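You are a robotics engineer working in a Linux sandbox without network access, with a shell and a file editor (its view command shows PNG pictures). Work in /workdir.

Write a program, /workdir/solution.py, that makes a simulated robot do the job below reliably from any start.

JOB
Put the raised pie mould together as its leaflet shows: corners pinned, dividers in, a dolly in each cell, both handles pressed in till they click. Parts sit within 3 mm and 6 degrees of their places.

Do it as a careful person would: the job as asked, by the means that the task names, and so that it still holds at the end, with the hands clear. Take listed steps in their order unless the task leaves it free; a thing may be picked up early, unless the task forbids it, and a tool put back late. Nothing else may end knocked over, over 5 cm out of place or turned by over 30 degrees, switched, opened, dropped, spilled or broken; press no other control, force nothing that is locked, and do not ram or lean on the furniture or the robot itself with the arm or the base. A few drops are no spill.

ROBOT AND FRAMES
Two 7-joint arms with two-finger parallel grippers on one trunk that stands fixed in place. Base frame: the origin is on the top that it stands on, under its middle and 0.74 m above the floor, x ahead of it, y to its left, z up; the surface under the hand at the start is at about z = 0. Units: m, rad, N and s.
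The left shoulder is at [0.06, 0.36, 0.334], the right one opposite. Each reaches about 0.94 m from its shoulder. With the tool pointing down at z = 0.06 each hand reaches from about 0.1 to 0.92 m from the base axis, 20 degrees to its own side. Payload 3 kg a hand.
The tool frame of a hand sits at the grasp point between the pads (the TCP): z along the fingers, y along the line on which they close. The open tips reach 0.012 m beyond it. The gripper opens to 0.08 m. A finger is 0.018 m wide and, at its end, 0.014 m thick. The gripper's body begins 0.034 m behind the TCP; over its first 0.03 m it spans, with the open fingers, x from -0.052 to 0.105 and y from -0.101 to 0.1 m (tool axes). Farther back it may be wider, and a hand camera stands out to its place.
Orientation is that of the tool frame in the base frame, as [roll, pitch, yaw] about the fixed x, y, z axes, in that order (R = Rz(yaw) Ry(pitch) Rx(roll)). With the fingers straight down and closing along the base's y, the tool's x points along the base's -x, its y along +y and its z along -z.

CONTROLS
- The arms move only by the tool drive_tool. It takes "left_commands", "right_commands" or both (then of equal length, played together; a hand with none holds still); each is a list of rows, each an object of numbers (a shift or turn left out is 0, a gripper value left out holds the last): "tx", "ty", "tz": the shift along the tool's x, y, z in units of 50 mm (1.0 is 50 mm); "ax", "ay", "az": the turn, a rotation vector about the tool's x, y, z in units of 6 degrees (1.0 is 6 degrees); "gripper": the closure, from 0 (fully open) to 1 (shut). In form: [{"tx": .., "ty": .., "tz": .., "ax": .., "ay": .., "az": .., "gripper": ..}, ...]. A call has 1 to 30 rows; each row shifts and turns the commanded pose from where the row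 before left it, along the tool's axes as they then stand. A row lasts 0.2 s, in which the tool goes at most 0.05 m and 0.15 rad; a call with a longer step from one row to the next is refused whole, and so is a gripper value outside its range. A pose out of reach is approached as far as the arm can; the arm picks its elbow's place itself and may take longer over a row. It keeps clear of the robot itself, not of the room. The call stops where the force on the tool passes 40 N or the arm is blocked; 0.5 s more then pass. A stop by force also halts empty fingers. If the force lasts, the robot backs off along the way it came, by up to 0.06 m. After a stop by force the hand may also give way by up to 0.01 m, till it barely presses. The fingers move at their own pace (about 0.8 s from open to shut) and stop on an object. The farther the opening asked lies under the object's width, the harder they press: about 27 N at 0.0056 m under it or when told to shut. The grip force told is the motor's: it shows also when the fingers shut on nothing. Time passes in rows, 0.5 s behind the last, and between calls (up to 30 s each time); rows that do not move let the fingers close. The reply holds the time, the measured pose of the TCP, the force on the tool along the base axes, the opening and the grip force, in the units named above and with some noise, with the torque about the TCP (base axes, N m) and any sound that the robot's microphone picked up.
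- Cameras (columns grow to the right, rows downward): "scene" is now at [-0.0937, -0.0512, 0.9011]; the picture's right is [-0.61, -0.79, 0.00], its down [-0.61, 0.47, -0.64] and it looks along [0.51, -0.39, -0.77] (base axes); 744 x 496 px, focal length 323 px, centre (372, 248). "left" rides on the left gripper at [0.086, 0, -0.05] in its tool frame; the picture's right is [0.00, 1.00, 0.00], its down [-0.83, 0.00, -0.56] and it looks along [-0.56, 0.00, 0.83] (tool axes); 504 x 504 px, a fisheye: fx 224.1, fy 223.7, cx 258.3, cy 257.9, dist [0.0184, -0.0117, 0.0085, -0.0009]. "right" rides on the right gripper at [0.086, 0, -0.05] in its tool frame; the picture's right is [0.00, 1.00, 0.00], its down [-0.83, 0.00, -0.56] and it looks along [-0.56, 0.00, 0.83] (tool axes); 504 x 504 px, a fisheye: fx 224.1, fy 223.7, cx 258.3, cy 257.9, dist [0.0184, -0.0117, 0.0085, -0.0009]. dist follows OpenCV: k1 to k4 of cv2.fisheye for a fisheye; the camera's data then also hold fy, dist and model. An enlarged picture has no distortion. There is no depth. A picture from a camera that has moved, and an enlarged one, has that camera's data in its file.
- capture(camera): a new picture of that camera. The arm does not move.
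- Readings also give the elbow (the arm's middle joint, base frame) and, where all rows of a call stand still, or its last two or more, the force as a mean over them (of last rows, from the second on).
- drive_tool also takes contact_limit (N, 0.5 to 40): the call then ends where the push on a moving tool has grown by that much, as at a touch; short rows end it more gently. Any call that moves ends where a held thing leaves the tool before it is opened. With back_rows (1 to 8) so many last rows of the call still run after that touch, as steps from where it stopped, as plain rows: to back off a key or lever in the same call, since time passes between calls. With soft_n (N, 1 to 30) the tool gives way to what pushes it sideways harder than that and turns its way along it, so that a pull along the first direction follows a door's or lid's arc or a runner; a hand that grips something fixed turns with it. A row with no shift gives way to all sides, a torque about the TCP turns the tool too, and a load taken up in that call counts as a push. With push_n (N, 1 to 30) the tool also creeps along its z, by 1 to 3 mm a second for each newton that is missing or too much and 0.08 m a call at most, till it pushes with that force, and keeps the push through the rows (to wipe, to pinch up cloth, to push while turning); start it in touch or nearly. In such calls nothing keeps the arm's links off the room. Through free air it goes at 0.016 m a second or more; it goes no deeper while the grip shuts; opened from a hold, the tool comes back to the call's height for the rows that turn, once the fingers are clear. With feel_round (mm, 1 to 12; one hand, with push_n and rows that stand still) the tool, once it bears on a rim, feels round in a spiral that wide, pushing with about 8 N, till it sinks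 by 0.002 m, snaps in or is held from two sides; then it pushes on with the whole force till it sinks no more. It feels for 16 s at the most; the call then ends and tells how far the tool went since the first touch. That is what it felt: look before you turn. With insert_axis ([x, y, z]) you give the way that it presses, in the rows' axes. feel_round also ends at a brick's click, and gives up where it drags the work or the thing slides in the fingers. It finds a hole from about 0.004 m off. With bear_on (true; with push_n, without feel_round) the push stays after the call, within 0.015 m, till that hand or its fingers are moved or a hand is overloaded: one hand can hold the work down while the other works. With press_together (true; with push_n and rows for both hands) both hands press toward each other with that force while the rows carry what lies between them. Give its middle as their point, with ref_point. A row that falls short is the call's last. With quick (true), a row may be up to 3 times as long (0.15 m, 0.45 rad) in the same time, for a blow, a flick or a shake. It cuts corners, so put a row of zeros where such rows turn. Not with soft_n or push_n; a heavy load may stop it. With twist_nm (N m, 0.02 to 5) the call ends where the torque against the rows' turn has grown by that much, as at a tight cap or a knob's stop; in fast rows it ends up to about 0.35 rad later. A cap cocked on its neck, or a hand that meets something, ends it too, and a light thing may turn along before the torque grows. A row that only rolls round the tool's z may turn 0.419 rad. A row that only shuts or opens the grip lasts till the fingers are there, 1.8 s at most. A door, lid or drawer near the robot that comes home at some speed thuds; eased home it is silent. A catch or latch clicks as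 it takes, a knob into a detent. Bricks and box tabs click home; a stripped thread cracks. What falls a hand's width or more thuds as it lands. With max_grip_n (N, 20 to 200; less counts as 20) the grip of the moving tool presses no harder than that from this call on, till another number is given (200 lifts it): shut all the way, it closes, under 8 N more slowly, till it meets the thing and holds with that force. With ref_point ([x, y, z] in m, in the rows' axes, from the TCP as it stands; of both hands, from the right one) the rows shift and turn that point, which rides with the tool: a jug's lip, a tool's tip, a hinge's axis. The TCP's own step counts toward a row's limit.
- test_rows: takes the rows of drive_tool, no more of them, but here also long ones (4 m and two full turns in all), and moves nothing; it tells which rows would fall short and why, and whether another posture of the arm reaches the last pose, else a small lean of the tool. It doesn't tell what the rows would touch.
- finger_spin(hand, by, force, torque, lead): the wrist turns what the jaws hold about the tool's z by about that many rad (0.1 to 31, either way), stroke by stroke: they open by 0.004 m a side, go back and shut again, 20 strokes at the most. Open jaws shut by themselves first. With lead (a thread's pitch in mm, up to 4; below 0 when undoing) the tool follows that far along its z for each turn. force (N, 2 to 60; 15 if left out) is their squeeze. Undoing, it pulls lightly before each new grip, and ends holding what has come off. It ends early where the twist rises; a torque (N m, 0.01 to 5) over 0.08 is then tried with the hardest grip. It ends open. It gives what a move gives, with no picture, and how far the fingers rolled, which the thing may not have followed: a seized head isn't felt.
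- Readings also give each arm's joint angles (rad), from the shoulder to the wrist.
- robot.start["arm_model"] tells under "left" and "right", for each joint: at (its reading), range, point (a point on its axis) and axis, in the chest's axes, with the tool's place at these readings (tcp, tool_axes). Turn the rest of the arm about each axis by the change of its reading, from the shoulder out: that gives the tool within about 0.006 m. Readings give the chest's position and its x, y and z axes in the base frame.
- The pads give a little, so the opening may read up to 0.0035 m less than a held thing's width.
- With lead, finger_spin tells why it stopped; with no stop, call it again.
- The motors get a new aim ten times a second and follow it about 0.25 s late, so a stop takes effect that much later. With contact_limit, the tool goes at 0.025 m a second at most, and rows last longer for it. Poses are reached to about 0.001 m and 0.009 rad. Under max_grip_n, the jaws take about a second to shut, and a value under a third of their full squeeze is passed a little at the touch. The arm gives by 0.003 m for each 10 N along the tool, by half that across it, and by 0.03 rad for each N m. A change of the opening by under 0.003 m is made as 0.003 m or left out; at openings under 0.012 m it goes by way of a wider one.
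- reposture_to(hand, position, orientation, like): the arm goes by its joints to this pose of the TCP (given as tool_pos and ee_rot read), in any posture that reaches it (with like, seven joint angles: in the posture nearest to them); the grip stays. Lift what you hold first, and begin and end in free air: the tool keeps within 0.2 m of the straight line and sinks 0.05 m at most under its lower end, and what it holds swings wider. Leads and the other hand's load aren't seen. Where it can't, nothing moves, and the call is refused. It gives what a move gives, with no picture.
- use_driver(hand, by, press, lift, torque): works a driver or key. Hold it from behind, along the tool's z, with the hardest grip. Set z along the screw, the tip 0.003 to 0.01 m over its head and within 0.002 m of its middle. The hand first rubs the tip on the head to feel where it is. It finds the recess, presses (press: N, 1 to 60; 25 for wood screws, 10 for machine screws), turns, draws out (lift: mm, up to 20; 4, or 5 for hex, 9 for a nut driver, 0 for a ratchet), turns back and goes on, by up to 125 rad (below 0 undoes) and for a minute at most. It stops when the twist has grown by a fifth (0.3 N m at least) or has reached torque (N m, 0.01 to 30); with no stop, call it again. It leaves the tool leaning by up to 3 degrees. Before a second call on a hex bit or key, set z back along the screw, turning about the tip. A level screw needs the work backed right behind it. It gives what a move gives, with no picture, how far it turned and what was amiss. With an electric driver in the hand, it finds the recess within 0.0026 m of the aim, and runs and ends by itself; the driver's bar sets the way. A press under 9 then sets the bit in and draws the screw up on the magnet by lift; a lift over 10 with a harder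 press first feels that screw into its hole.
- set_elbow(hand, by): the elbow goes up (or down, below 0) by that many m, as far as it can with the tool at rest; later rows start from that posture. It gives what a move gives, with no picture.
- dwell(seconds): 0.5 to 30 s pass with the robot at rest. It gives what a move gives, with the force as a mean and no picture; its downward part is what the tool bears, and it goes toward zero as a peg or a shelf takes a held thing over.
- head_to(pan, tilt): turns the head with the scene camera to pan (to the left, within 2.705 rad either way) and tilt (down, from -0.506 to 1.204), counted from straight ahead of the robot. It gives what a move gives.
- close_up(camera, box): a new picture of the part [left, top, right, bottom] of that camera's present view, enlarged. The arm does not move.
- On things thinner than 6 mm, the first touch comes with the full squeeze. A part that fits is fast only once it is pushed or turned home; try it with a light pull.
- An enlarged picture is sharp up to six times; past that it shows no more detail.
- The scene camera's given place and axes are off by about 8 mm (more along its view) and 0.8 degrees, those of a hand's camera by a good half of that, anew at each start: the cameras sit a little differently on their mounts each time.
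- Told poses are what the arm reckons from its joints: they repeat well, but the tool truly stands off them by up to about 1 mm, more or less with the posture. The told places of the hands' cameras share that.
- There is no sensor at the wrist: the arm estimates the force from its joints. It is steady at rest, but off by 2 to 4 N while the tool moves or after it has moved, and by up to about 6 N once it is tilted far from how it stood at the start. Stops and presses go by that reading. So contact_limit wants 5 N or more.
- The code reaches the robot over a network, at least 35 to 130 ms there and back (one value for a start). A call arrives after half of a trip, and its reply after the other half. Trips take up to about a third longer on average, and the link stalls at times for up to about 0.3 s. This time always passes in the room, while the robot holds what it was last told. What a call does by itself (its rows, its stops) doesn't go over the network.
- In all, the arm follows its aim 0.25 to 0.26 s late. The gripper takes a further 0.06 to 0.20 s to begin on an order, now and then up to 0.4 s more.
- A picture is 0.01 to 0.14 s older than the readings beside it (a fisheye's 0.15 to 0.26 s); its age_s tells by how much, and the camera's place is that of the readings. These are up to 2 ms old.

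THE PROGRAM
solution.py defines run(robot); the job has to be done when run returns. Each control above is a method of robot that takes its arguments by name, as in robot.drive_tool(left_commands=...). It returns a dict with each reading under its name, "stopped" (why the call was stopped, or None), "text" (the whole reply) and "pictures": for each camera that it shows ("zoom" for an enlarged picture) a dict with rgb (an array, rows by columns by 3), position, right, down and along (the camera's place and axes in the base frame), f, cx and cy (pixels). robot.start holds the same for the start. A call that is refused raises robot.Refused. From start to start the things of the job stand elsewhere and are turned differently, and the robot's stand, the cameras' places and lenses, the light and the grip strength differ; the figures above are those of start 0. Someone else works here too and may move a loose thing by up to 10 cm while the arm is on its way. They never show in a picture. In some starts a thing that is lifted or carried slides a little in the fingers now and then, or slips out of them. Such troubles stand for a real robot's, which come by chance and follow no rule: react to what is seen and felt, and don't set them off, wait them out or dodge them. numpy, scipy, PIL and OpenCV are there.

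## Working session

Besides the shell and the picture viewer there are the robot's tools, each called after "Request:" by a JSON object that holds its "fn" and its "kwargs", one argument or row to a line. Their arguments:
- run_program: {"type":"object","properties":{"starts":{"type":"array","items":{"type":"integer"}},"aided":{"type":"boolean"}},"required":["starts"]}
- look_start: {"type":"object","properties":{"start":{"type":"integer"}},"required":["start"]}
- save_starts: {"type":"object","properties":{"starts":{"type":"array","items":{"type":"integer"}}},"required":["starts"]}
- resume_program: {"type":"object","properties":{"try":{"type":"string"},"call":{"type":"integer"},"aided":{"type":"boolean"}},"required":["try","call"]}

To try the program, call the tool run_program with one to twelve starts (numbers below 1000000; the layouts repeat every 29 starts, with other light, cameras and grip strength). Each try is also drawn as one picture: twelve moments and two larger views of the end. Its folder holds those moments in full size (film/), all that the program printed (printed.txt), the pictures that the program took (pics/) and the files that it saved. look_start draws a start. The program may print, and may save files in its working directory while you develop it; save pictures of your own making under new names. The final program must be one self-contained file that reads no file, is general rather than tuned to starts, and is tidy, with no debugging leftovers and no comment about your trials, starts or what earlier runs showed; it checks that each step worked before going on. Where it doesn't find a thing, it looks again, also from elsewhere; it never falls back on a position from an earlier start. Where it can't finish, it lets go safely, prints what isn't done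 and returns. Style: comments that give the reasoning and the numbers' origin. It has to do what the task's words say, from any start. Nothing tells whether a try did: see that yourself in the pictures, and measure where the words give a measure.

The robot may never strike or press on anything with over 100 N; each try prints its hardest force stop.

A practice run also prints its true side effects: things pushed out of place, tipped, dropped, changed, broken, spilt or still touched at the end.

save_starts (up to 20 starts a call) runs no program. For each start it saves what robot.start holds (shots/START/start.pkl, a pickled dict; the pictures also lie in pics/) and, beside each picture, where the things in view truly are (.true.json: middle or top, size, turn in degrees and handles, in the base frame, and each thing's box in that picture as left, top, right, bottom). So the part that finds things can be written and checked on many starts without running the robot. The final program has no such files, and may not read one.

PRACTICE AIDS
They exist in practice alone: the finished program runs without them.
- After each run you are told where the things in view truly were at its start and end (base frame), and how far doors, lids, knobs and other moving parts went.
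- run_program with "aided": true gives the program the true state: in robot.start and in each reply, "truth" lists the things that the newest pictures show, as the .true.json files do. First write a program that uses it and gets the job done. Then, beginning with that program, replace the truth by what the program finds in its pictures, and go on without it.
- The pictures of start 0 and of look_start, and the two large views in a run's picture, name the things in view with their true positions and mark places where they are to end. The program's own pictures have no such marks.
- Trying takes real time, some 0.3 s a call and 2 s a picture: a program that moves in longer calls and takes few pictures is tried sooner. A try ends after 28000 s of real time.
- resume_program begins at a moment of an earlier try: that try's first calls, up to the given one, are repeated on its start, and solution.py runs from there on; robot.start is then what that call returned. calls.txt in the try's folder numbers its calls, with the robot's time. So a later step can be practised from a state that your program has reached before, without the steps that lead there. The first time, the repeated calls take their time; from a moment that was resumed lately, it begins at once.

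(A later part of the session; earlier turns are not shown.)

```bash
cd /workdir && ls -R . | head -100
```

```text
.:
exp
pics
runs
shots
solution.py
src
start0
tools
view

./exp:
e1.py
e2.py
e3.py
e4.py
kin.py
lib.py
m1.py
m2.py
mount.pkl
pnp.pkl

./pics:

./runs:
003_start4
004_start5
005_start5
006_start5
007_start22

./runs/003_start4:
calls.txt
film
film.png
pics
printed.txt
solution.py

./runs/003_start4/film:
00_0s.png
01_0s.png
02_0s.png
03_0s.png
04_0s.png
05_0s.png
06_1s.png
07_1s.png
08_1s.png
09_1s.png
10_1s.png
11_1s.png

./runs/003_start4/pics:
000_left.json
000_left.png
000_right.json
000_right.png
000_scene.json
000_scene.png
001_zoom.json
001_zoom.png
002_zoom.json
002_zoom.png
003_zoom.json
003_zoom.png
004_zoom.json
004_zoom.png
005_zoom.json
005_zoom.png

./runs/004_start5:
calls.txt
film
film.png
pics
printed.txt
shots.pkl
solution.py

./runs/004_start5/film:
00_0s.png
01_6s.png
02_12s.png
03_12s.png
04_17s.png
05_23s.png
06_30s.png
07_35s.png
08_41s.png
09_41s.png
10_46s.png
11_49s.png

./runs/004_start5/pics:
000_left.json
000_left.png
000_right.json
```

```bash
cd /workdir && cat src/a_head.py src/b_shape.py src/d_view.py
```

```text
"""Put the raised pie mould together in the order of its leaflet.

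The hand camera finds and measures every thing by fitting its drawn edges to the
pictures.  A small planner picks a grasp and an arm posture for each part, because the
kit lies close to the arm's own foot and to a wall.  Lengths are in metres, except in
the drawings of the parts, which are in millimetres.
"""
import itertools

import cv2
import numpy as np
from scipy.ndimage import maximum_filter1d
from scipy.spatial import ConvexHull
from scipy.spatial.transform import Rotation

MM = 0.001
PI = np.pi
RNG = np.random.default_rng(0)


class Trouble(Exception):
    """A step did not work; the text says what was seen or felt."""


# ----------------------------------------------------------------------------- poses

def pose(shift=(0, 0, 0), turn=(0, 0, 0)):
    """4 x 4 pose from a shift and a rotation vector."""
    T = np.eye(4)
    T[:3, :3] = cv2.Rodrigues(np.array(turn, float))[0]
    T[:3, 3] = shift
    return T


def flat(x=0.0, y=0.0, z=0.0, yaw=0.0):
    return pose((x, y, z), (0, 0, yaw))


def inv(T):
    out = np.eye(4)
    out[:3, :3] = T[:3, :3].T
    out[:3, 3] = -T[:3, :3].T @ T[:3, 3]
    return out


def apply(T, points):
    return points @ T[:3, :3].T + T[:3, 3]


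def raised(T, by):
    return flat(z=by) @ T


def turn_of(T):
    return Rotation.from_matrix(T[:3, :3]).as_rotvec()


def yaw_of(T):
    return np.arctan2(T[1, 0], T[0, 0])


def tilt_of(T):
    return np.arccos(np.clip(T[2, 2], -1, 1))


def norm(v):
    return np.sqrt((np.asarray(v) ** 2).sum(-1))


def unit(v):
    return v / np.maximum(norm(v), 1e-12)[..., None]


def apart(A, B):
    return norm(A[:3, 3] - B[:3, 3])


def wrap(angle, period=2 * PI):
    return (angle + period / 2) % period - period / 2


def hand_down(yaw, lean=0.0):
    """Tool pointing down with its camera side heading to yaw; lean > 0 lifts the camera."""
    return flat(yaw=yaw) @ pose(turn=(PI, 0, 0)) @ pose(turn=(0, lean, 0))


# ---------------------------------------------------------------------------- shapes

class Shape:
    """A drawing of a thing: edges for the camera, convex solids for hiding and hitting."""

    STEP = 0.6  # mm between edge points; pictures thin them out to a few pixels

    def __init__(self):
        self.points = np.zeros((0, 3))
        self.along = np.zeros((0, 3))
        self.radius = np.zeros(0)  # not 0: the point lies on the axis of a rounded edge
        self.solids = []
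        self.boxes = []

    def add(self, points, along, radius=0.0):
        self.points = np.vstack([self.points, points * MM])
        self.along = np.vstack([self.along, unit(along) + 0 * points])
        self.radius = np.r_[self.radius, np.full(len(points), radius * MM)]

    def line(self, a, b, radius=0.0):
        a, b = np.array(a, float), np.array(b, float)
        n = int(norm(b - a) / self.STEP + 0.43)
        t = (np.arange(1, n - 1) + 0.5) / n
        for r in ((radius, -radius) if radius else (0,)):
            self.add(a + t[:, None] * (b - a), b - a, r)

    def loop(self, corners):
        for a, b in zip(corners, corners[1:] + corners[:1]):
            self.line(a, b)

    def frame(self, x, y, z, half_x, half_y):
        self.loop([(x + i * half_x, y + j * half_y, z)
                   for i, j in ((1, 1), (-1, 1), (-1, -1), (1, -1))])

    def ring(self, x, y, z, r):
        a = np.linspace(0, 2 * PI, int(2 * PI * r / self.STEP), endpoint=False)
        c, s = np.cos(a), np.sin(a)
        self.add(np.c_[x + r * c, y + r * s, z + 0 * a], np.c_[-s, c, 0 * a])

    def solid(self, corners):
        corners = np.array(corners, float) * MM
        self.solids.append(np.unique(ConvexHull(corners).equations.round(7), axis=0))
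        self.boxes.append((corners.min(0), corners.max(0)))

    def block(self, xs, ys, zs):
        self.solid(list(itertools.product(xs, ys, zs)))

    def plate(self, half_outline, thickness):
        """Edges of a plate in the x-z plane, from the right half of its outline."""
        outline = half_outline + [(-x, z) for x, z in half_outline[::-1]]
        for y in (-thickness / 2, thickness / 2):
            self.loop([(x, y, z) for x, z in outline])
        for x, z in outline:
            self.line((x, -thickness / 2, z), (x, thickness / 2, z))

    def slab(self, half_outline, thickness):
        self.solid([(i * x, j * thickness / 2, z)
                    for x, z in half_outline for i in (-1, 1) for j in (-1, 1)])

    def turned(self, x, profile):
        """A convex body of revolution about an upright axis, from its (radius, z) rims."""
        a = np.linspace(0, 2 * PI, 20, endpoint=False)
        for r, z in profile:
            self.ring(x, 0, z, r)
        for (r0, z0), (r1, z1) in zip(profile, profile[1:]):
            if r0 == r1:
                self.line((x, 0, z0), (x, 0, z1), r0)
        self.solid(np.vstack([np.c_[x + r * np.cos(a), r * np.sin(a), z + 0 * a]
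                              for r, z in profile]))

    def rounded(self, half_x, half_y, z0, z1, r):
        """A box whose edges are rounded with radius r: only its outline shows."""
        core = np.array(list(itertools.product((r - half_x, half_x - r),
                                               (r - half_y, half_y - r), (z0 + r, z1 - r))))
        for a, b in itertools.combinations(core, 2):
            if np.count_nonzero(a != b) == 1:
                self.line(a, b, r)
        ball = unit(np.array([d for d in itertools.product((0, 1, 2), repeat=3) if any(d)]))
        self.solid(np.vstack([c + r * ball * np.sign(c - core.mean(0)) for c in core]))

    def hides(self, eye, points, grow):
        """Which lines from the eye to the points (own frame) pass through the solids."""
        hidden = np.zeros(len(points), bool)
        for planes in self.solids:
            start = planes[:, :3] @ eye + planes[:, 3] - grow
            rate = (points - eye) @ planes[:, :3].T
            t = -start / np.where(abs(rate) < 1e-12, 1e-12, rate)
            enter = np.where(rate <= -1e-12, t, 0).max(1, initial=0)
            leave = np.where(rate > -1e-12, t, 1).min(1, initial=1)
            hidden |= enter < leave
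        return hidden


# -------------------------------------------------------------------------- pictures

class View:
    """One picture, with the pose of its camera."""

    def __init__(self, picture, camera):
        self.data = picture
        self.camera = camera
        self.rgb = np.asarray(picture["rgb"])
        # Ratios of brightness do not depend on the light; the 12 keeps grain in the dark low.
        self.log = np.log(self.rgb.astype(np.float32) + 12)
        self.fisheye = picture.get("model") == "fisheye"

    def pixels(self, P):
        """Pixel places of points given in the camera's frame."""
        d = self.data
        if self.fisheye:
            r = np.hypot(P[..., 0], P[..., 1]) + 1e-12
            angle = np.arctan2(r, P[..., 2])
            scale = angle * np.polyval([*d["dist"][::-1], 1], np.minimum(angle, 1.6) ** 2) / r
        else:
            scale = 1 / np.maximum(P[..., 2], 1e-6)
        return P[..., :2] * scale[..., None] * [d["f"], d.get("fy", d["f"])] + [d["cx"] - HALF, d["cy"] - HALF]

    def shows(self, uv, rim=4):
        size = np.array(self.rgb.shape[1::-1])
        inside = np.all((uv > rim) & (uv < size - 1 - rim), -1)
        if self.fisheye:  # the lens draws a disc of 254 px radius
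            inside &= norm(uv - [self.data["cx"], self.data["cy"]]) < 252 - rim
        return inside


def seen_edges(view, shape, T, screens):
    """Edge points of a shape (T: shape to camera) that the view shows, 3 px or more apart."""
    eye = inv(T)[:3, 3]
    points = shape.points + shape.radius[:, None] * unit(np.cross(shape.along, shape.points - eye))
    uv = view.pixels(apply(T, points))
    run = view.pixels(apply(T, points + shape.along * Shape.STEP * MM)) - uv
    length = np.minimum(norm(run), 3) * view.shows(uv)
    keep = np.flatnonzero(np.diff(np.floor(np.cumsum(length) / 3), prepend=0))
    keep = keep[~shape.hides(eye, points[keep], -0.1 * MM)]
    for screen, S in screens:
        keep = keep[~screen.hides(inv(S)[:3, 3], apply(inv(S) @ T, points[keep]), 0.7 * MM)]
    return points[keep], uv[keep], unit(run[keep])


def edge_strength(view, uv, run, reach, taps):
    """Contrast across the drawn edges, from -reach to +reach pixels off them."""
    pitch = reach / (taps // 2)
    blur = max(0.6, 0.6 * float(np.median(pitch)))
    image = cv2.GaussianBlur(view.log, (0, 0), blur)
    steps = (np.arange(taps + 2) - taps // 2 - 1) * pitch[:, None]
    across = uv[:, None] + steps[..., None] * (run[:, None, ::-1] * [-1, 1])
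    profile = 0
    for side in (-1.5, 0, 1.5):
        at = (across + side * run[:, None]).astype(np.float32)
        profile = profile + cv2.remap(image, at, None, cv2.INTER_CUBIC,
                                      borderMode=cv2.BORDER_REPLICATE) / 3
    slope = norm(profile[:, 2:] - profile[:, :-2]) / (2 * pitch[:, None])
    return slope * np.hypot(blur, 0.8)


class Fit:
    """Fits numbers x (0 = as expected) so that drawn edges fall on edges in the pictures.

    Each sight is (view, shape, place, screens): place(x) is the shape's pose in the camera's
    frame, screens are the (shape, pose) pairs that may hide it.  spread says how far each
    number may be off.  support is the share of the drawn edges that were found.
    """

    TAPS = 41
    FAINT = 0.035  # contrast at which an edge counts half; grain and wood stay below it

    def __init__(self, sights, spread):
        self.sights = sights
        self.spread = np.array(spread, float)
        self.x = np.zeros(len(spread))
        self.support, self.count, self.doubt = 0.0, 0, self.spread.copy()
        width = 1.0
        while width > 0.02 and self.search(width) > 6:
            width *= 0.4
        for _ in range(3):
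            self.settle()

    def gather(self, width):
        """Per edge point: pixels moved per unit of x, reach in pixels, contrast profile."""
        out = []
        for view, shape, place, screens in self.sights:
            points, uv, run = seen_edges(view, shape, place(self.x), screens)
            if len(points):
                normal = run[:, ::-1] * [-1, 1]
                J = np.stack([((view.pixels(apply(place(self.x + d), points)) - uv) * normal).sum(1)
                              for d in 1e-6 * np.eye(len(self.x))], 1) / 1e-6
                reach = np.clip(2.5 * width * norm(J * self.spread), 5, 150)
                out.append((J, reach, edge_strength(view, uv, run, reach, self.TAPS)))
        return [np.concatenate(column) for column in zip(*out)] if out else None

    def search(self, width):
        """Try many x at once and take the best; returns the reach in pixels that it had."""
        data = self.gather(width)
        if data is None:
            return 0
        J, reach, contrast = (a[::len(data[0]) // 500 + 1] for a in data)
        half = self.TAPS // 2
        crest = contrast / (maximum_filter1d(contrast, 5, axis=1) + 1e-9)
        merit = crest ** 2 * contrast ** 2 / (contrast ** 2 + (2 * self.FAINT) ** 2)
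        merit[:, [0, -1]] = merit.mean(1, keepdims=True)
        best, cloud = np.zeros((1, len(self.x))), width * self.spread
        for count in (2000, 700, 400):
            tries = best[RNG.integers(len(best), size=count)]
            tries = np.vstack([best, tries + RNG.normal(size=tries.shape) * cloud])
            tap = np.clip(np.rint(tries @ (J.T * half / reach)).astype(int) + half, 0, 2 * half)
            score = merit[np.arange(len(J)), tap].mean(1)
            score -= 0.003 * (((self.x + tries) / self.spread) ** 2).sum(1)
            best, cloud = tries[np.argsort(-score)[:12]], cloud * 0.3
        self.x = self.x + best[0]
        return np.percentile(reach, 75)

    def settle(self):
        """Least squares on the nearest crests of contrast, to a fraction of a pixel."""
        data = self.gather(0)
        if data is None:
            return
        J, reach, contrast = data
        left, mid, right = contrast[:, :-2], contrast[:, 1:-1], contrast[:, 2:]
        merit = ((mid > left) & (mid >= right)) * mid ** 2 / (mid ** 2 + self.FAINT ** 2)
        tap = np.arange(1, self.TAPS - 1) - self.TAPS // 2
        tap = tap + np.clip((right - left) / np.maximum(2 * (2 * mid - left - right), 1e-9), -1, 1)
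        where = tap * reach[:, None] / (self.TAPS // 2)
        rows, step, prior = np.arange(len(J)), 0 * self.x, self.spread ** -2.0
        for gate in (2.0, 1.5, 1.0, 1.0):
            off = where - (J @ step)[:, None]
            near = merit * np.exp(-0.5 * (off / gate) ** 2)
            pick = near.argmax(1)
            weight = near[rows, pick]
            H = (J.T * weight) @ J + np.diag(prior)
            step = np.linalg.solve(H, (J.T * weight) @ where[rows, pick] - prior * self.x)
        self.x = self.x + step
        self.support, self.count = float(weight.mean()), len(J)
        self.doubt = np.sqrt(np.diag(np.linalg.inv(H)))
        self.weight, self.miss = weight, off[rows, pick]
```

```bash
cd /workdir && cat tools/dev.py exp/lib.py exp/kin.py
```

```text
import pickle,sys,time
HALF=0.5
for f in('a_head','b_shape','d_view'): exec(open(f'/workdir/src/{f}.py').read())
np.set_printoptions(precision=3,suppress=True,linewidth=200)
def told(p):
    T=np.eye(4);R=np.stack([p['right'],p['down'],p['along']],1);u,_,v=np.linalg.svd(R);T[:3,:3]=u@v;T[:3,3]=p['position'];return T
def tool(r,h):
    T=np.eye(4);T[:3,:3]=Rotation.from_euler('xyz',r[h+'_ee_rot']).as_matrix();T[:3,3]=r[h+'_tool_pos'];return T
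def six(x): return pose(x[:3],x[3:6])
def draw(view,items,sc=2,txt=''):
    im=cv2.resize((255*(view.rgb/255.)**.75).astype(np.uint8),None,fx=sc,fy=sc,interpolation=cv2.INTER_CUBIC)
    for k,(shape,T,scr) in enumerate(items):
        for u in seen_edges(view,shape,T,scr)[1]:
            x,y=np.rint((u+.5)*sc-.5).astype(int); im[y,x]=[(0,255,0),(255,0,255),(0,255,255),(255,255,0)][k%4]
    cv2.putText(im,txt,(3,14),0,.45,(255,255,0))
    return im
def sheet(ims,cols,f='/workdir/view/a.png'):
    h=max(i.shape[0] for i in ims);w=max(i.shape[1] for i in ims)
    ims=[np.pad(i,((0,h-i.shape[0]),(0,w-i.shape[1]),(0,0))) for i in ims]
    while len(ims)%cols: ims.append(ims[0]*0)
    cv2.imwrite(f,np.vstack([np.hstack(ims[i:i+cols]) for i in range(0,len(ims),cols)])[...,::-1])
def dimfit(make,dims,sig,sights,spread,x0=None,its=(4,3,2,1.5,1,1)):
    "sights: (view, place(x), screens); joint fit of dims (dict, mm) and x"
    keys=list(sig);x=np.zeros(len(spread)) if x0 is None else x0.copy();d0=dict(dims);dims=dict(dims)
    for gate in its:
        sh=make(**dims);alt=[make(**{**dims,k:dims[k]+1e-4}) for k in keys];A=[];r=[];w=[]
        for view,place,scr in sights:
            T=place(x);eye=inv(T)[:3,3];con=lambda s:s.points+s.radius[:,None]*unit(np.cross(s.along,s.points-eye))
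            P,uv,run=seen_edges(view,sh,T,scr)
            if not len(P): continue
            from scipy.spatial import cKDTree
            idx=cKDTree(con(sh)).query(P)[1];n=run[:,::-1]*[-1,1]
            J=[((view.pixels(apply(place(x+d),P))-uv)*n).sum(1)/1e-6 for d in 1e-6*np.eye(len(x))]+[((view.pixels(apply(T,con(s)[idx]))-uv)*n).sum(1)/1e-4 if len(s.points)==len(sh.points) else 0*idx for s in alt]
            c=edge_strength(view,uv,run,np.full(len(P),10.),81);l,m,rr=c[:,:-2],c[:,1:-1],c[:,2:]
            wh=(np.arange(1,80)-40+np.clip((rr-l)/np.maximum(2*(2*m-l-rr),1e-9),-1,1))/4
            near=((m>l)&(m>=rr))*m*m/(m*m+.035**2)*np.exp(-.5*(wh/gate)**2);k=near.argmax(1);i=np.arange(len(P))
            A.append(np.stack(J,1));r.append(wh[i,k]);w.append(near[i,k])
        A,r,w=map(np.concatenate,(A,r,w));pr=np.r_[spread,[sig[k] for k in keys]]**-2.
        H=(A.T*w)@A+np.diag(pr);s=np.linalg.solve(H,(A.T*w)@r-pr*np.r_[x,[dims[k]-d0[k] for k in keys]])
        x+=s[:len(x)]
        for k,v in zip(keys,s[len(x):]): dims[k]+=v
    print('support %.2f rms %.2f'%(w.mean(),np.sqrt((w*r*r).sum()/w.sum())),' '.join('%s=%.2f(%.2f)'%(k,dims[k],e) for k,e in zip(keys,np.sqrt(np.diag(np.linalg.inv(H)))[len(x):])))
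    return dims,x
import numpy as np, pickle, cv2, time
from scipy.spatial.transform import Rotation as Rot
np.set_printoptions(precision=4,suppress=True,linewidth=200)
def down(yaw):
    "tool down; yaw = heading of tool x (camera side)"
    c,s=np.cos(yaw),np.sin(yaw)
    return np.array([[c,s,0],[s,-c,0],[0,0,-1.]])
class Bot:
    def __init__(s,robot):
        s.robot=robot; s.r=dict(robot.start); s.shots=[]
    def call(s,name,**k):
        r=getattr(s.robot,name)(**k); s.r.update(r); return r
    def pose(s,h):
        return np.array(s.r[h+'_tool_pos']),Rot.from_euler('xyz',s.r[h+'_ee_rot']).as_matrix()
    def q(s,h): return np.array(s.r[h+'_joint angles'])
    def rows(s,h,wps,step=0.04,astep=0.14):
        p,R=s.pose(h); out=[]
        for p1,R1 in wps:
            p1=np.array(p1,float); R1=R if R1 is None else R1
            w=Rot.from_matrix(R.T@R1).as_rotvec(); d=p1-p
            n=max(1,int(np.ceil(max(np.linalg.norm(d)/step,np.linalg.norm(w)/astep))))
            for i in range(n):
                t=R.T@d/n/0.05; a=w/n/np.radians(6)
                out.append(dict(zip(('tx','ty','tz','ax','ay','az'),map(float,[*t,*a]))))
                R=R@Rot.from_rotvec(w/n).as_matrix()
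            p=p1
        return out
    def drive(s,h,rows,**k):
        for i in range(0,len(rows),30):
            r=s.call('drive_tool',**{h+'_commands':rows[i:i+30]},**k)
            if r['stopped']: print('STOP',r['stopped']); break
        return r
    def move(s,h,p,R=None,step=0.04,still=1,**k):
        return s.drive(h,s.rows(h,[(p,R)],step)+[{'tx':0}]*still,**k)
    def grip(s,h,gap,**k):
        return s.drive(h,[{'gripper':float(np.clip(1-gap/0.08,0,1))}],**k)
    def cam(s,h):
        p,R=s.pose(h)
        return p+R@np.array([0.086,0,-0.05]), R@np.array([[0,-.8272,-.562],[1,0,0],[0,-.562,.8272]])
    def zoom(s,h,pts,tag='',m=6):
        c,C=s.cam(h); P=(np.array(pts)-c)@C; pic=s.robot.start['pictures'][h]
        r=np.hypot(P[:,0],P[:,1]); th=np.arctan2(r,P[:,2])
        u=pic['cx']+pic['f']*th*P[:,0]/r; v=pic['cy']+pic['f']*th*P[:,1]/r
        box=[int(max(0,u.min()-m)),int(max(0,v.min()-m)),int(min(504,u.max()+m)),int(min(504,v.max()+m))]
        return s.zoombox(h,box,tag)
    def zoombox(s,h,box,tag=''):
        r=s.call('close_up',camera=h,box=box); pic=dict(r['pictures']['zoom'])
        pic.update(tag=tag,hand=h,box=box,read={k:v for k,v in s.r.items() if k not in('pictures','text','arm_model')}); s.shots.append(pic); return pic
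    def cap(s,h,tag=''):
        r=s.call('capture',camera=h); pic=dict(r['pictures'][h])
        pic.update(tag=tag,hand=h,box=None,keys=list(r),read={k:v for k,v in s.r.items() if k not in('pictures','text','arm_model')}); s.shots.append(pic); return pic
    def save(s): pickle.dump(s.shots,open('shots.pkl','wb'))
    def show(s,h,tag=''):
        r=s.r; print(tag,'t',r['time'],r[h+'_tool_pos'],r[h+'_ee_rot'],'F',r[h+'_wrist_force'],'T',r[h+'_wrist_torque'],'gap',r[h+'_finger_gap'],r[h+'_grip_force'],'q',r[h+'_joint angles'])
def corners(t):
    a=np.radians(t['yaw']);u=np.array([np.cos(a),np.sin(a),0]);v=np.array([-u[1],u[0],0]);c=np.array(t['centre']);S=t['size']
    return [c+i*u*S[0]/2+j*v*S[1]/2+[0,0,k*S[2]/2] for i in(-1,1) for j in(-1,1) for k in(-1,1)]
DH=[(0,0.333,0),(0,0,-1),(0,0.316,1),(0.0825,0,1),(-0.0825,0.384,-1),(0,0,1),(0.088,0,1)]
LO=np.array([-2.862,-1.727,-2.862,0.105,-2.862,-0.575,-3.647]);HI=np.array([2.862,1.727,2.862,3.036,2.862,3.124,2.076])
OFF=np.array([0,0,0,0,0,np.pi,np.pi])
def sgn(h):
    s=1 if h=='right' else -1
    return np.array([s,1,s,-1,s,-1,s])
def link(i,t):
    a,d,sa=DH[i];ca=1-abs(sa);c,s=np.cos(t),np.sin(t);T=np.zeros(np.shape(t)+(4,4))
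    T[...,0,0]=c;T[...,0,1]=-s;T[...,0,3]=a;T[...,1,0]=s*ca;T[...,1,1]=c*ca;T[...,1,2]=-sa;T[...,1,3]=-d*sa
    T[...,2,0]=s*sa;T[...,2,1]=c*sa;T[...,2,2]=ca;T[...,2,3]=d*ca;T[...,3,3]=1
    return T
def fk(h,q):
    th=np.asarray(q)*sgn(h)+OFF
    T=np.eye(4);T[:3,3]=[0.06,-0.36*sgn(h)[0],0.001];out=[]
    for i in range(7): T=T@link(i,th[...,i]);out.append(T)
    E=np.eye(4);E[2,3]=0.207;out.append(T@E)
    return out
def ik(h,p,R,n=115):
    sg=sgn(h);S=np.array([0.06,-0.36*sg[0],0.334])
    t7=np.tile(np.linspace(LO[6],HI[6],n)*sg[6]+np.pi,4);b5=np.repeat([0,0,1,1],n);b2=np.repeat([1,-1,1,-1],n)
    R6=R@link(6,t7)[:,:3,:3].transpose(0,2,1)
    v=np.einsum('nij,ni->nj',R6,S-(p-0.207*R[:,2]-0.088*R6[:,:,0]))
    l1,l2=np.hypot(0.316,0.0825),np.hypot(0.384,0.0825)
    with np.errstate(invalid='ignore'):
        t4=np.arccos((l1*l1+l2*l2-(v*v).sum(1))/(2*l1*l2))-np.pi-np.arctan2(.0825,.316)-np.arctan2(.0825,.384)
        a=-0.0825*np.cos(t4)-0.316*np.sin(t4)+0.0825;b=0.0825*np.sin(t4)-0.316*np.cos(t4)-0.384
        t5=np.arcsin(v[:,2]/a)
    t5=np.where(b5,np.pi-t5,t5);t6=np.arctan2(b,a*np.cos(t5))-np.arctan2(v[:,1],v[:,0])
    R3=R6@(link(3,t4)@link(4,t5)@link(5,t6))[:,:3,:3].transpose(0,2,1)
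    t2=b2*np.arccos(np.clip(R3[:,2,2],-1,1));t1=np.arctan2(b2*R3[:,1,2],b2*R3[:,0,2]);t3=np.arctan2(b2*R3[:,2,1],-b2*R3[:,2,0])
    q=(np.stack([t1,t2,t3,t4,t5,t6,t7],1)-OFF)*sg;mid=(LO+HI)/2;q=(q-mid+np.pi)%(2*np.pi)-np.pi+mid
    return q[np.all((q>LO)&(q<HI),1)]
```

View /workdir/start0/pics/000_scene.png

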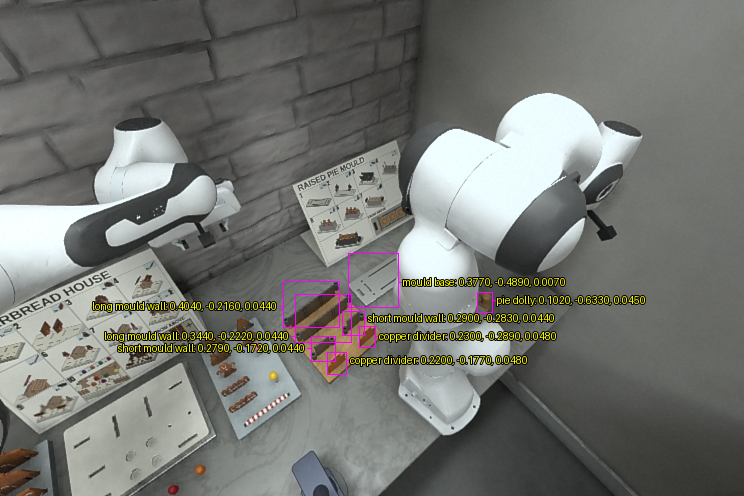

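```bash
cd /workdir && cat tools/shots.py tools/plot.py tools/ortho.py exp/m2.py; python3 -c "
import pickle
for f in ['004_start5','005_start5','006_start5','007_start22']:
    s=pickle.load(open(f'runs/{f}/shots.pkl','rb'));print(f,[(i,p['tag'],p['hand'][0],'Z' if p['box'] else 'F') for i,p in enumerate(s)])
"; python3 -c "
import json;print(json.dumps(json.load(open('/workdir/shots/5/pics/000_scene.true.json')))[:5000])"
```

```text
import sys,pickle
from PIL import Image, ImageDraw
# usage: shots.py file cols scale idx...
S=pickle.load(open(sys.argv[1],'rb')); cols=int(sys.argv[2]); sc=float(sys.argv[3]); idx=[]
for a in sys.argv[4:]:
    if ':' in a: x,y=a.split(':'); idx+=list(range(int(x),min(int(y),len(S))))
    else: idx.append(int(a))
ims=[Image.fromarray(S[i]['rgb']) for i in idx]
ims=[i.resize((int(i.width*sc),int(i.height*sc)),Image.LANCZOS) for i in ims]
w=max(i.width for i in ims);h=max(i.height for i in ims)
W=Image.new('RGB',(w*cols,h*((len(ims)+cols-1)//cols)))
for k,i in enumerate(ims):
    ImageDraw.Draw(i).text((3,3),f"{idx[k]} {S[idx[k]].get('tag','')}",fill=(255,255,0))
    W.paste(i,(w*(k%cols),h*(k//cols)))
W.save('/workdir/view/a.png')
import pickle, json, numpy as np, cv2
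def truth(s):
    th={}
    for c in ('scene','left','right'):
        for t in json.load(open(f'/workdir/shots/{s}/pics/000_{c}.true.json'))['things']:
            th[(t['name'],tuple(t['centre']))]=t
    return list(th.values())
if __name__=='__main__':
    tiles=[]
    S=300
    def px(x,y): return (int((0.35-y)*S),int((0.75-x)*S))
    for s in range(30):
        im=np.full((260,390,3),255,np.uint8)
        if s<29:
            for t in truth(s):
                a=np.radians(t['yaw']);u=np.array([np.cos(a),np.sin(a)]);v=np.array([-u[1],u[0]])
                c=np.array(t['centre'][:2])
                P=[px(*(c+i*u*t['size'][0]/2+j*v*t['size'][1]/2)) for i,j in((1,1),(1,-1),(-1,-1),(-1,1))]
                col={'mould base':(255,0,0),'pie dolly':(0,140,255)}.get(t['name'],(0,0,0))
                cv2.polylines(im,[np.array(P)],True,col,1)
            cv2.circle(im,px(.06,-.36),int(.08*S),(0,0,255));cv2.circle(im,px(.06,-.36),int(.25*S),(200,200,255));cv2.circle(im,px(.06,.36),int(.08*S),(0,0,255));cv2.circle(im,px(.06,.36),int(.8*S),(200,255,200));cv2.circle(im,px(0,0),3,(0,0,0))
            cv2.putText(im,str(s),(5,20),0,.6,(0,0,0),2)
        cv2.rectangle(im,(0,0),(389,259),(0,0,0))
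        tiles.append(im)
    cv2.imwrite('/workdir/view/a.png',np.vstack([np.hstack(tiles[i*5:i*5+5]) for i in range(6)]))
import pickle, numpy as np, cv2, sys
def project(pic,P):
    C=np.stack([pic['right'],pic['down'],pic['along']],1); Q=(P-pic['position'])@C
    if pic.get('model')=='fisheye':
        r=np.hypot(Q[...,0],Q[...,1])+1e-12; th=np.arctan2(r,Q[...,2]); k=pic['dist']; t2=th*th
        d=th*(1+t2*(k[0]+t2*(k[1]+t2*(k[2]+t2*k[3]))))/r
        return np.stack([pic['cx']+pic['f']*d*Q[...,0],pic['cy']+pic['fy']*d*Q[...,1]],-1)
    z=np.maximum(Q[...,2],1e-6)
    return np.stack([pic['cx']+pic['f']*Q[...,0]/z,pic['cy']+pic['f']*Q[...,1]/z],-1)
def ortho(pic,z=0,x0=0.85,x1=-0.15,y0=0.3,y1=-1.1,res=0.003):
    X,Y=np.meshgrid(np.arange(x0,x1,-res),np.arange(y0,y1,-res),indexing='ij')
    uv=project(pic,np.stack([X,Y,0*X+z],-1)).astype(np.float32)
    return cv2.remap(pic['rgb'],uv[...,0],uv[...,1],cv2.INTER_LINEAR)
if __name__=='__main__':
    T=[]
    for s in map(int,sys.argv[2:]):
        d=pickle.load(open(f'/workdir/shots/{s}/start.pkl','rb'))
        im=ortho(d['pictures'][sys.argv[1]])
        for y in np.arange(-1,-0.5,.1): cv2.line(im,(int((0.3-y)/.003),300),(int((0.3-y)/.003),333),(255,0,0))
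        for x in np.arange(0.5,0.85,.1): cv2.line(im,(430,int((0.85-x)/.003)),(466,int((0.85-x)/.003)),(255,0,0))
        cv2.putText(im,str(s),(5,20),0,.6,(255,255,0),2); T.append(im)
    while len(T)%4: T.append(T[0]*0)
    cv2.imwrite('/workdir/view/a.png',np.vstack([np.hstack(T[i:i+4]) for i in range(0,len(T),4)])[...,::-1])
exec(open('/workdir/tools/dev.py').read());exec(open('/workdir/exp/kin.py').read())
from scipy.optimize import least_squares
D=pickle.load(open('exp/pnp.pkl','rb'));M0=pose((.086,0,-.05),(0,-0.5968,0))@flat(yaw=PI/2);out={}
for (run,h),L in D.items():
    for mode in('cam','tool','fk'):
        Mn=six(np.mean([np.r_[(inv(tool(r,h))@C)[:3,3],turn_of(inv(tool(r,h))@C)] for _,C,r,B in L],0))
        W=[dict(cam=C@inv(Mn),tool=tool(r,h),fk=fk(h,r[h+'_joint angles'])[-1])[mode] for _,C,r,B in L]
        def res(x):
            o=[]
            for (P,C,r,B),T in zip(L,W):
                E=B@flat(*x[6:10])@P@inv(M0@six(x));o.append(np.r_[E[:3,3]-T[:3,3],0.2*turn_of(E@inv(T))])
            return np.r_[np.ravel(o),x[8]*3]*1000
        s=least_squares(res,np.zeros(10));e=s.fun[:-1].reshape(-1,6)*[1,1,1,5,5,5]
        print(run,h,mode,s.x*1000,'rms',np.sqrt((e**2).mean(0)))
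        if mode=='cam': out[run,h]=(M0@six(s.x),Mn);print('   Mn',Mn[:3,3]*1000,turn_of(inv(M0)@Mn)*1000)
pickle.dump(out,open('exp/mount.pkl','wb'))
004_start5 [(0, 'base', 'r', 'Z'), (1, 'baseend', 'r', 'Z'), (2, 'baseend', 'r', 'Z'), (3, 'base', 'r', 'Z'), (4, 'baseend', 'r', 'Z'), (5, 'baseend', 'r', 'Z'), (6, 'base', 'r', 'Z'), (7, 'baseend', 'r', 'Z'), (8, 'baseend', 'r', 'Z'), (9, 'base', 'r', 'Z'), (10, 'baseend', 'r', 'Z'), (11, 'baseend', 'r', 'Z'), (12, 'base', 'r', 'Z'), (13, 'baseend', 'r', 'Z'), (14, 'baseend', 'r', 'Z'), (15, 'base', 'r', 'Z'), (16, 'baseend', 'r', 'Z'), (17, 'baseend', 'r', 'Z'), (18, 'base', 'r', 'Z'), (19, 'baseend', 'r', 'Z'), (20, 'baseend', 'r', 'Z'), (21, 'base', 'r', 'Z'), (22, 'baseend', 'r', 'Z'), (23, 'baseend', 'r', 'Z'), (24, 'base', 'r', 'Z'), (25, 'baseend', 'r', 'Z'), (26, 'baseend', 'r', 'Z'), (27, 'base', 'r', 'Z'), (28, 'baseend', 'r', 'Z'), (29, 'baseend', 'r', 'Z'), (30, '', 'r', 'F')]
005_start5 [(0, 'block', 'r', 'Z'), (1, 'pins', 'r', 'Z'), (2, 'handle', 'r', 'Z'), (3, 'block', 'r', 'Z'), (4, 'pins', 'r', 'Z'), (5, 'handle', 'r', 'Z'), (6, 'block', 'r', 'Z'), (7, 'pins', 'r', 'Z'), (8, 'handle', 'r', 'Z'), (9, 'dolly', 'r', 'Z'), (10, 'dolly', 'r', 'Z'), (11, 'rack', 'r', 'Z'), (12, 'short', 'r', 'Z'), (13, 'long', 'r', 'Z'), (14, 'div', 'r', 'Z'), (15, 'rack', 'r', 'Z'), (16, 'short', 'r', 'Z'), (17, 'long', 'r', 'Z'), (18, 'div', 'r', 'Z'), (19, 'rack', 'r', 'Z'), (20, 'short', 'r', 'Z'), (21, 'long', 'r', 'Z'), (22, 'div', 'r', 'Z'), (23, 'rack', 'r', 'Z'), (24, 'short', 'r', 'Z'), (25, 'long', 'r', 'Z'), (26, 'div', 'r', 'Z'), (27, 'pre', 'r', 'Z'), (28, 'held', 'r', 'F'), (29, 'held', 'r', 'Z'), (30, 'side', 'l', 'Z'), (31, 'pre', 'r', 'Z'), (32, 'held', 'r', 'F'), (33, 'held', 'r', 'Z'), (34, 'side', 'l', 'Z'),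 (35, 'pre', 'r', 'Z'), (36, 'held', 'r', 'F'), (37, 'held', 'r', 'Z'), (38, 'side', 'l', 'Z'), (39, 'pre', 'r', 'Z'), (40, 'held', 'r', 'F'), (41, 'held', 'r', 'Z'), (42, 'side', 'l', 'Z'), (43, 'pre', 'r', 'Z'), (44, 'held', 'r', 'F'), (45, 'held', 'r', 'Z'), (46, 'side', 'l', 'Z')]
006_start5 [(0, '', 'r', 'F'), (1, '', 'r', 'F'), (2, '', 'r', 'F'), (3, 'pre', 'r', 'Z'), (4, 'held', 'r', 'F'), (5, 'held', 'r', 'Z'), (6, 'side', 'l', 'Z'), (7, 'gripper', 'l', 'F'), (8, 'grip', 'l', 'Z'), (9, 'grip', 'l', 'Z'), (10, 'side', 'l', 'Z'), (11, 'pre', 'r', 'Z'), (12, 'held', 'r', 'F'), (13, 'held', 'r', 'Z'), (14, 'side', 'l', 'Z'), (15, 'gripper', 'l', 'F'), (16, 'grip', 'l', 'Z'), (17, 'grip', 'l', 'Z'), (18, 'side', 'l', 'Z')]
007_start22 [(0, 'fish', 'l', 'F'), (1, 'baseend', 'l', 'Z'), (2, 'baseend', 'l', 'Z'), (3, 'fish', 'l', 'F'), (4, 'baseend', 'l', 'Z'), (5, 'baseend', 'l', 'Z'), (6, 'fish', 'l', 'F'), (7, 'baseend', 'l', 'Z'), (8, 'baseend', 'l', 'Z'), (9, 'fish', 'l', 'F'), (10, 'baseend', 'l', 'Z'), (11, 'baseend', 'l', 'Z'), (12, 'fish', 'l', 'F'), (13, 'baseend', 'l', 'Z'), (14, 'baseend', 'l', 'Z'), (15, 'fingers', 'l', 'F'), (16, 'fingers', 'l', 'Z'), (17, 'fingers', 'l', 'F'), (18, 'fingers', 'l', 'Z'), (19, 'fingers', 'l', 'F'), (20, 'fingers', 'l', 'Z'), (21, 'fish', 'r', 'F'), (22, 'baseend', 'r', 'Z'), (23, 'baseend', 'r', 'Z'), (24, 'fish', 'r', 'F'), (25, 'baseend', 'r', 'Z'), (26, 'baseend', 'r', 'Z'), (27, 'fish', 'r', 'F'), (28, 'baseend', 'r', 'Z'), (29, 'baseend', 'r', 'Z'), (30, 'fish', 'r', 'F'), (31, 'baseend', 'r', 'Z'), (32, 'baseend', 'r', 'Z'), (33, 'fish', 'r', 'F'), (34, 'baseend', 'r', 'Z'), (35, 'baseend', 'r', 'Z'), (36, 'fingers', 'r', 'F'), (37, 'fingers', 'r', 'Z'), (38, 'fingers', 'r', 'F'), (39, 'fingers', 'r', 'Z'), (40, 'fingers',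 'r', 'F'), (41, 'fingers', 'r', 'Z'), (42, 'pre', 'r', 'Z'), (43, 'held', 'r', 'F'), (44, 'held', 'r', 'Z'), (45, 'side', 'l', 'Z'), (46, 'side', 'l', 'Z'), (47, 'pre', 'r', 'Z'), (48, 'held', 'r', 'F'), (49, 'held', 'r', 'Z'), (50, 'side', 'l', 'Z'), (51, 'side', 'l', 'Z'), (52, 'grip', 'l', 'Z'), (53, 'grip', 'l', 'Z'), (54, 'grip', 'l', 'Z'), (55, 'grip', 'l', 'Z'), (56, 'leaf', 'r', 'Z'), (57, 'leaf', 'r', 'Z'), (58, '', 's', 'F')]
{"time_s": 0.0, "things": [{"name": "mould base", "centre": [0.33, -0.205, 0.007], "size": [0.272, 0.1, 0.014], "yaw": -90.0, "tilt": 0, "foot_top_z": [0.0, 0.014], "box": [291, 213, 377, 279]}, {"name": "long mould wall", "centre": [0.409, 0.062, 0.044], "size": [0.195, 0.015, 0.068], "yaw": -94.0, "tilt": 0, "foot_top_z": [0.01, 0.078], "box": [208, 245, 275, 283]}, {"name": "short mould wall", "centre": [0.353, 0.123, 0.044], "size": [0.079, 0.015, 0.068], "yaw": -94.0, "tilt": 0, "foot_top_z": [0.01, 0.078], "box": [221, 284, 250, 302]}, {"name": "copper divider", "centre": [0.293, 0.127, 0.048], "size": [0.059, 0.003, 0.078], "yaw": -94.0, "tilt": 0, "foot_top_z": [0.009, 0.087], "box": [228, 302, 255, 317]}, {"name": "long mould wall", "centre": [0.468, 0.057, 0.044], "size": [0.195, 0.015, 0.068], "yaw": -94.0, "tilt": 0, "foot_top_z": [0.01, 0.078], "box": [202, 231, 267, 267]}, {"name": "short mould wall", "centre": [0.344, 0.011, 0.044], "size": [0.079, 0.015, 0.068], "yaw": -94.0, "tilt": 0, "foot_top_z": [0.01, 0.078], "box": [257, 265, 285, 284]}, {"name": "copper divider", "centre": [0.285, 0.016, 0.048], "size": [0.059, 0.003, 0.078], "yaw": -94.0, "tilt": 0, "foot_top_z": [0.009, 0.087], "box": [266, 282, 290, 298]}, {"name": "corner pin", "centre": [0.374, -0.464, 0.048], "size": [0.014, 0.014, 0.083], "yaw": -97.0, "tilt":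 2, "foot_top_z": [0.006, 0.089], "box": [389, 182, 394, 195]}, {"name": "corner pin", "centre": [0.368, -0.507, 0.048], "size": [0.014, 0.014, 0.083], "yaw": -97.0, "tilt": 2, "foot_top_z": [0.006, 0.089], "box": [400, 177, 405, 190]}, {"name": "corner pin", "centre": [0.42, -0.469, 0.048], "size": [0.014, 0.014, 0.083], "yaw": -97.0, "tilt": 2, "foot_top_z": [0.006, 0.089], "box": [382, 172, 386, 186]}, {"name": "corner pin", "centre": [0.414, -0.512, 0.048], "size": [0.014, 0.014, 0.083], "yaw": -97.0, "tilt": 2, "foot_top_z": [0.006, 0.089]}, {"name": "pie dolly", "centre": [0.199, -0.164, 0.045], "size": [0.045, 0.045, 0.089], "yaw": 170.0, "tilt": 0, "foot_top_z": [0.0, 0.089], "box": [336, 269, 356, 291]}, {"name": "pie dolly", "centre": [0.203, -0.236, 0.045], "size": [0.045, 0.045, 0.089], "yaw": -117.0, "tilt": 0, "foot_top_z": [0.0, 0.089], "box": [357, 255, 373, 277]}, {"name": "pie dolly", "centre": [0.239, -0.477, 0.045], "size": [0.045, 0.045, 0.089], "yaw": 109.0, "tilt": 0, "foot_top_z": [0.0, 0.089]}, {"name": "mould handle", "centre": [0.332, -0.44, 0.043], "size": [0.016, 0.048, 0.038], "yaw": -7.0, "tilt": 0, "foot_top_z": [0.024, 0.062], "box": [385, 196, 399, 209]}, {"name": "mould handle", "centre": [0.322, -0.521, 0.043], "size": [0.016, 0.048, 0.038], "yaw": -7.0, "tilt": 0, "foot_top_z": [0.024, 0.062], "box": [406, 187, 420, 199]}]}
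```

```bash
cd /workdir && python3 tools/shots.py runs/005_start5/shots.pkl 4 0.9 0 1 2 3 7 9 10 11 27 29 33 37
```

```text
(no output)
```

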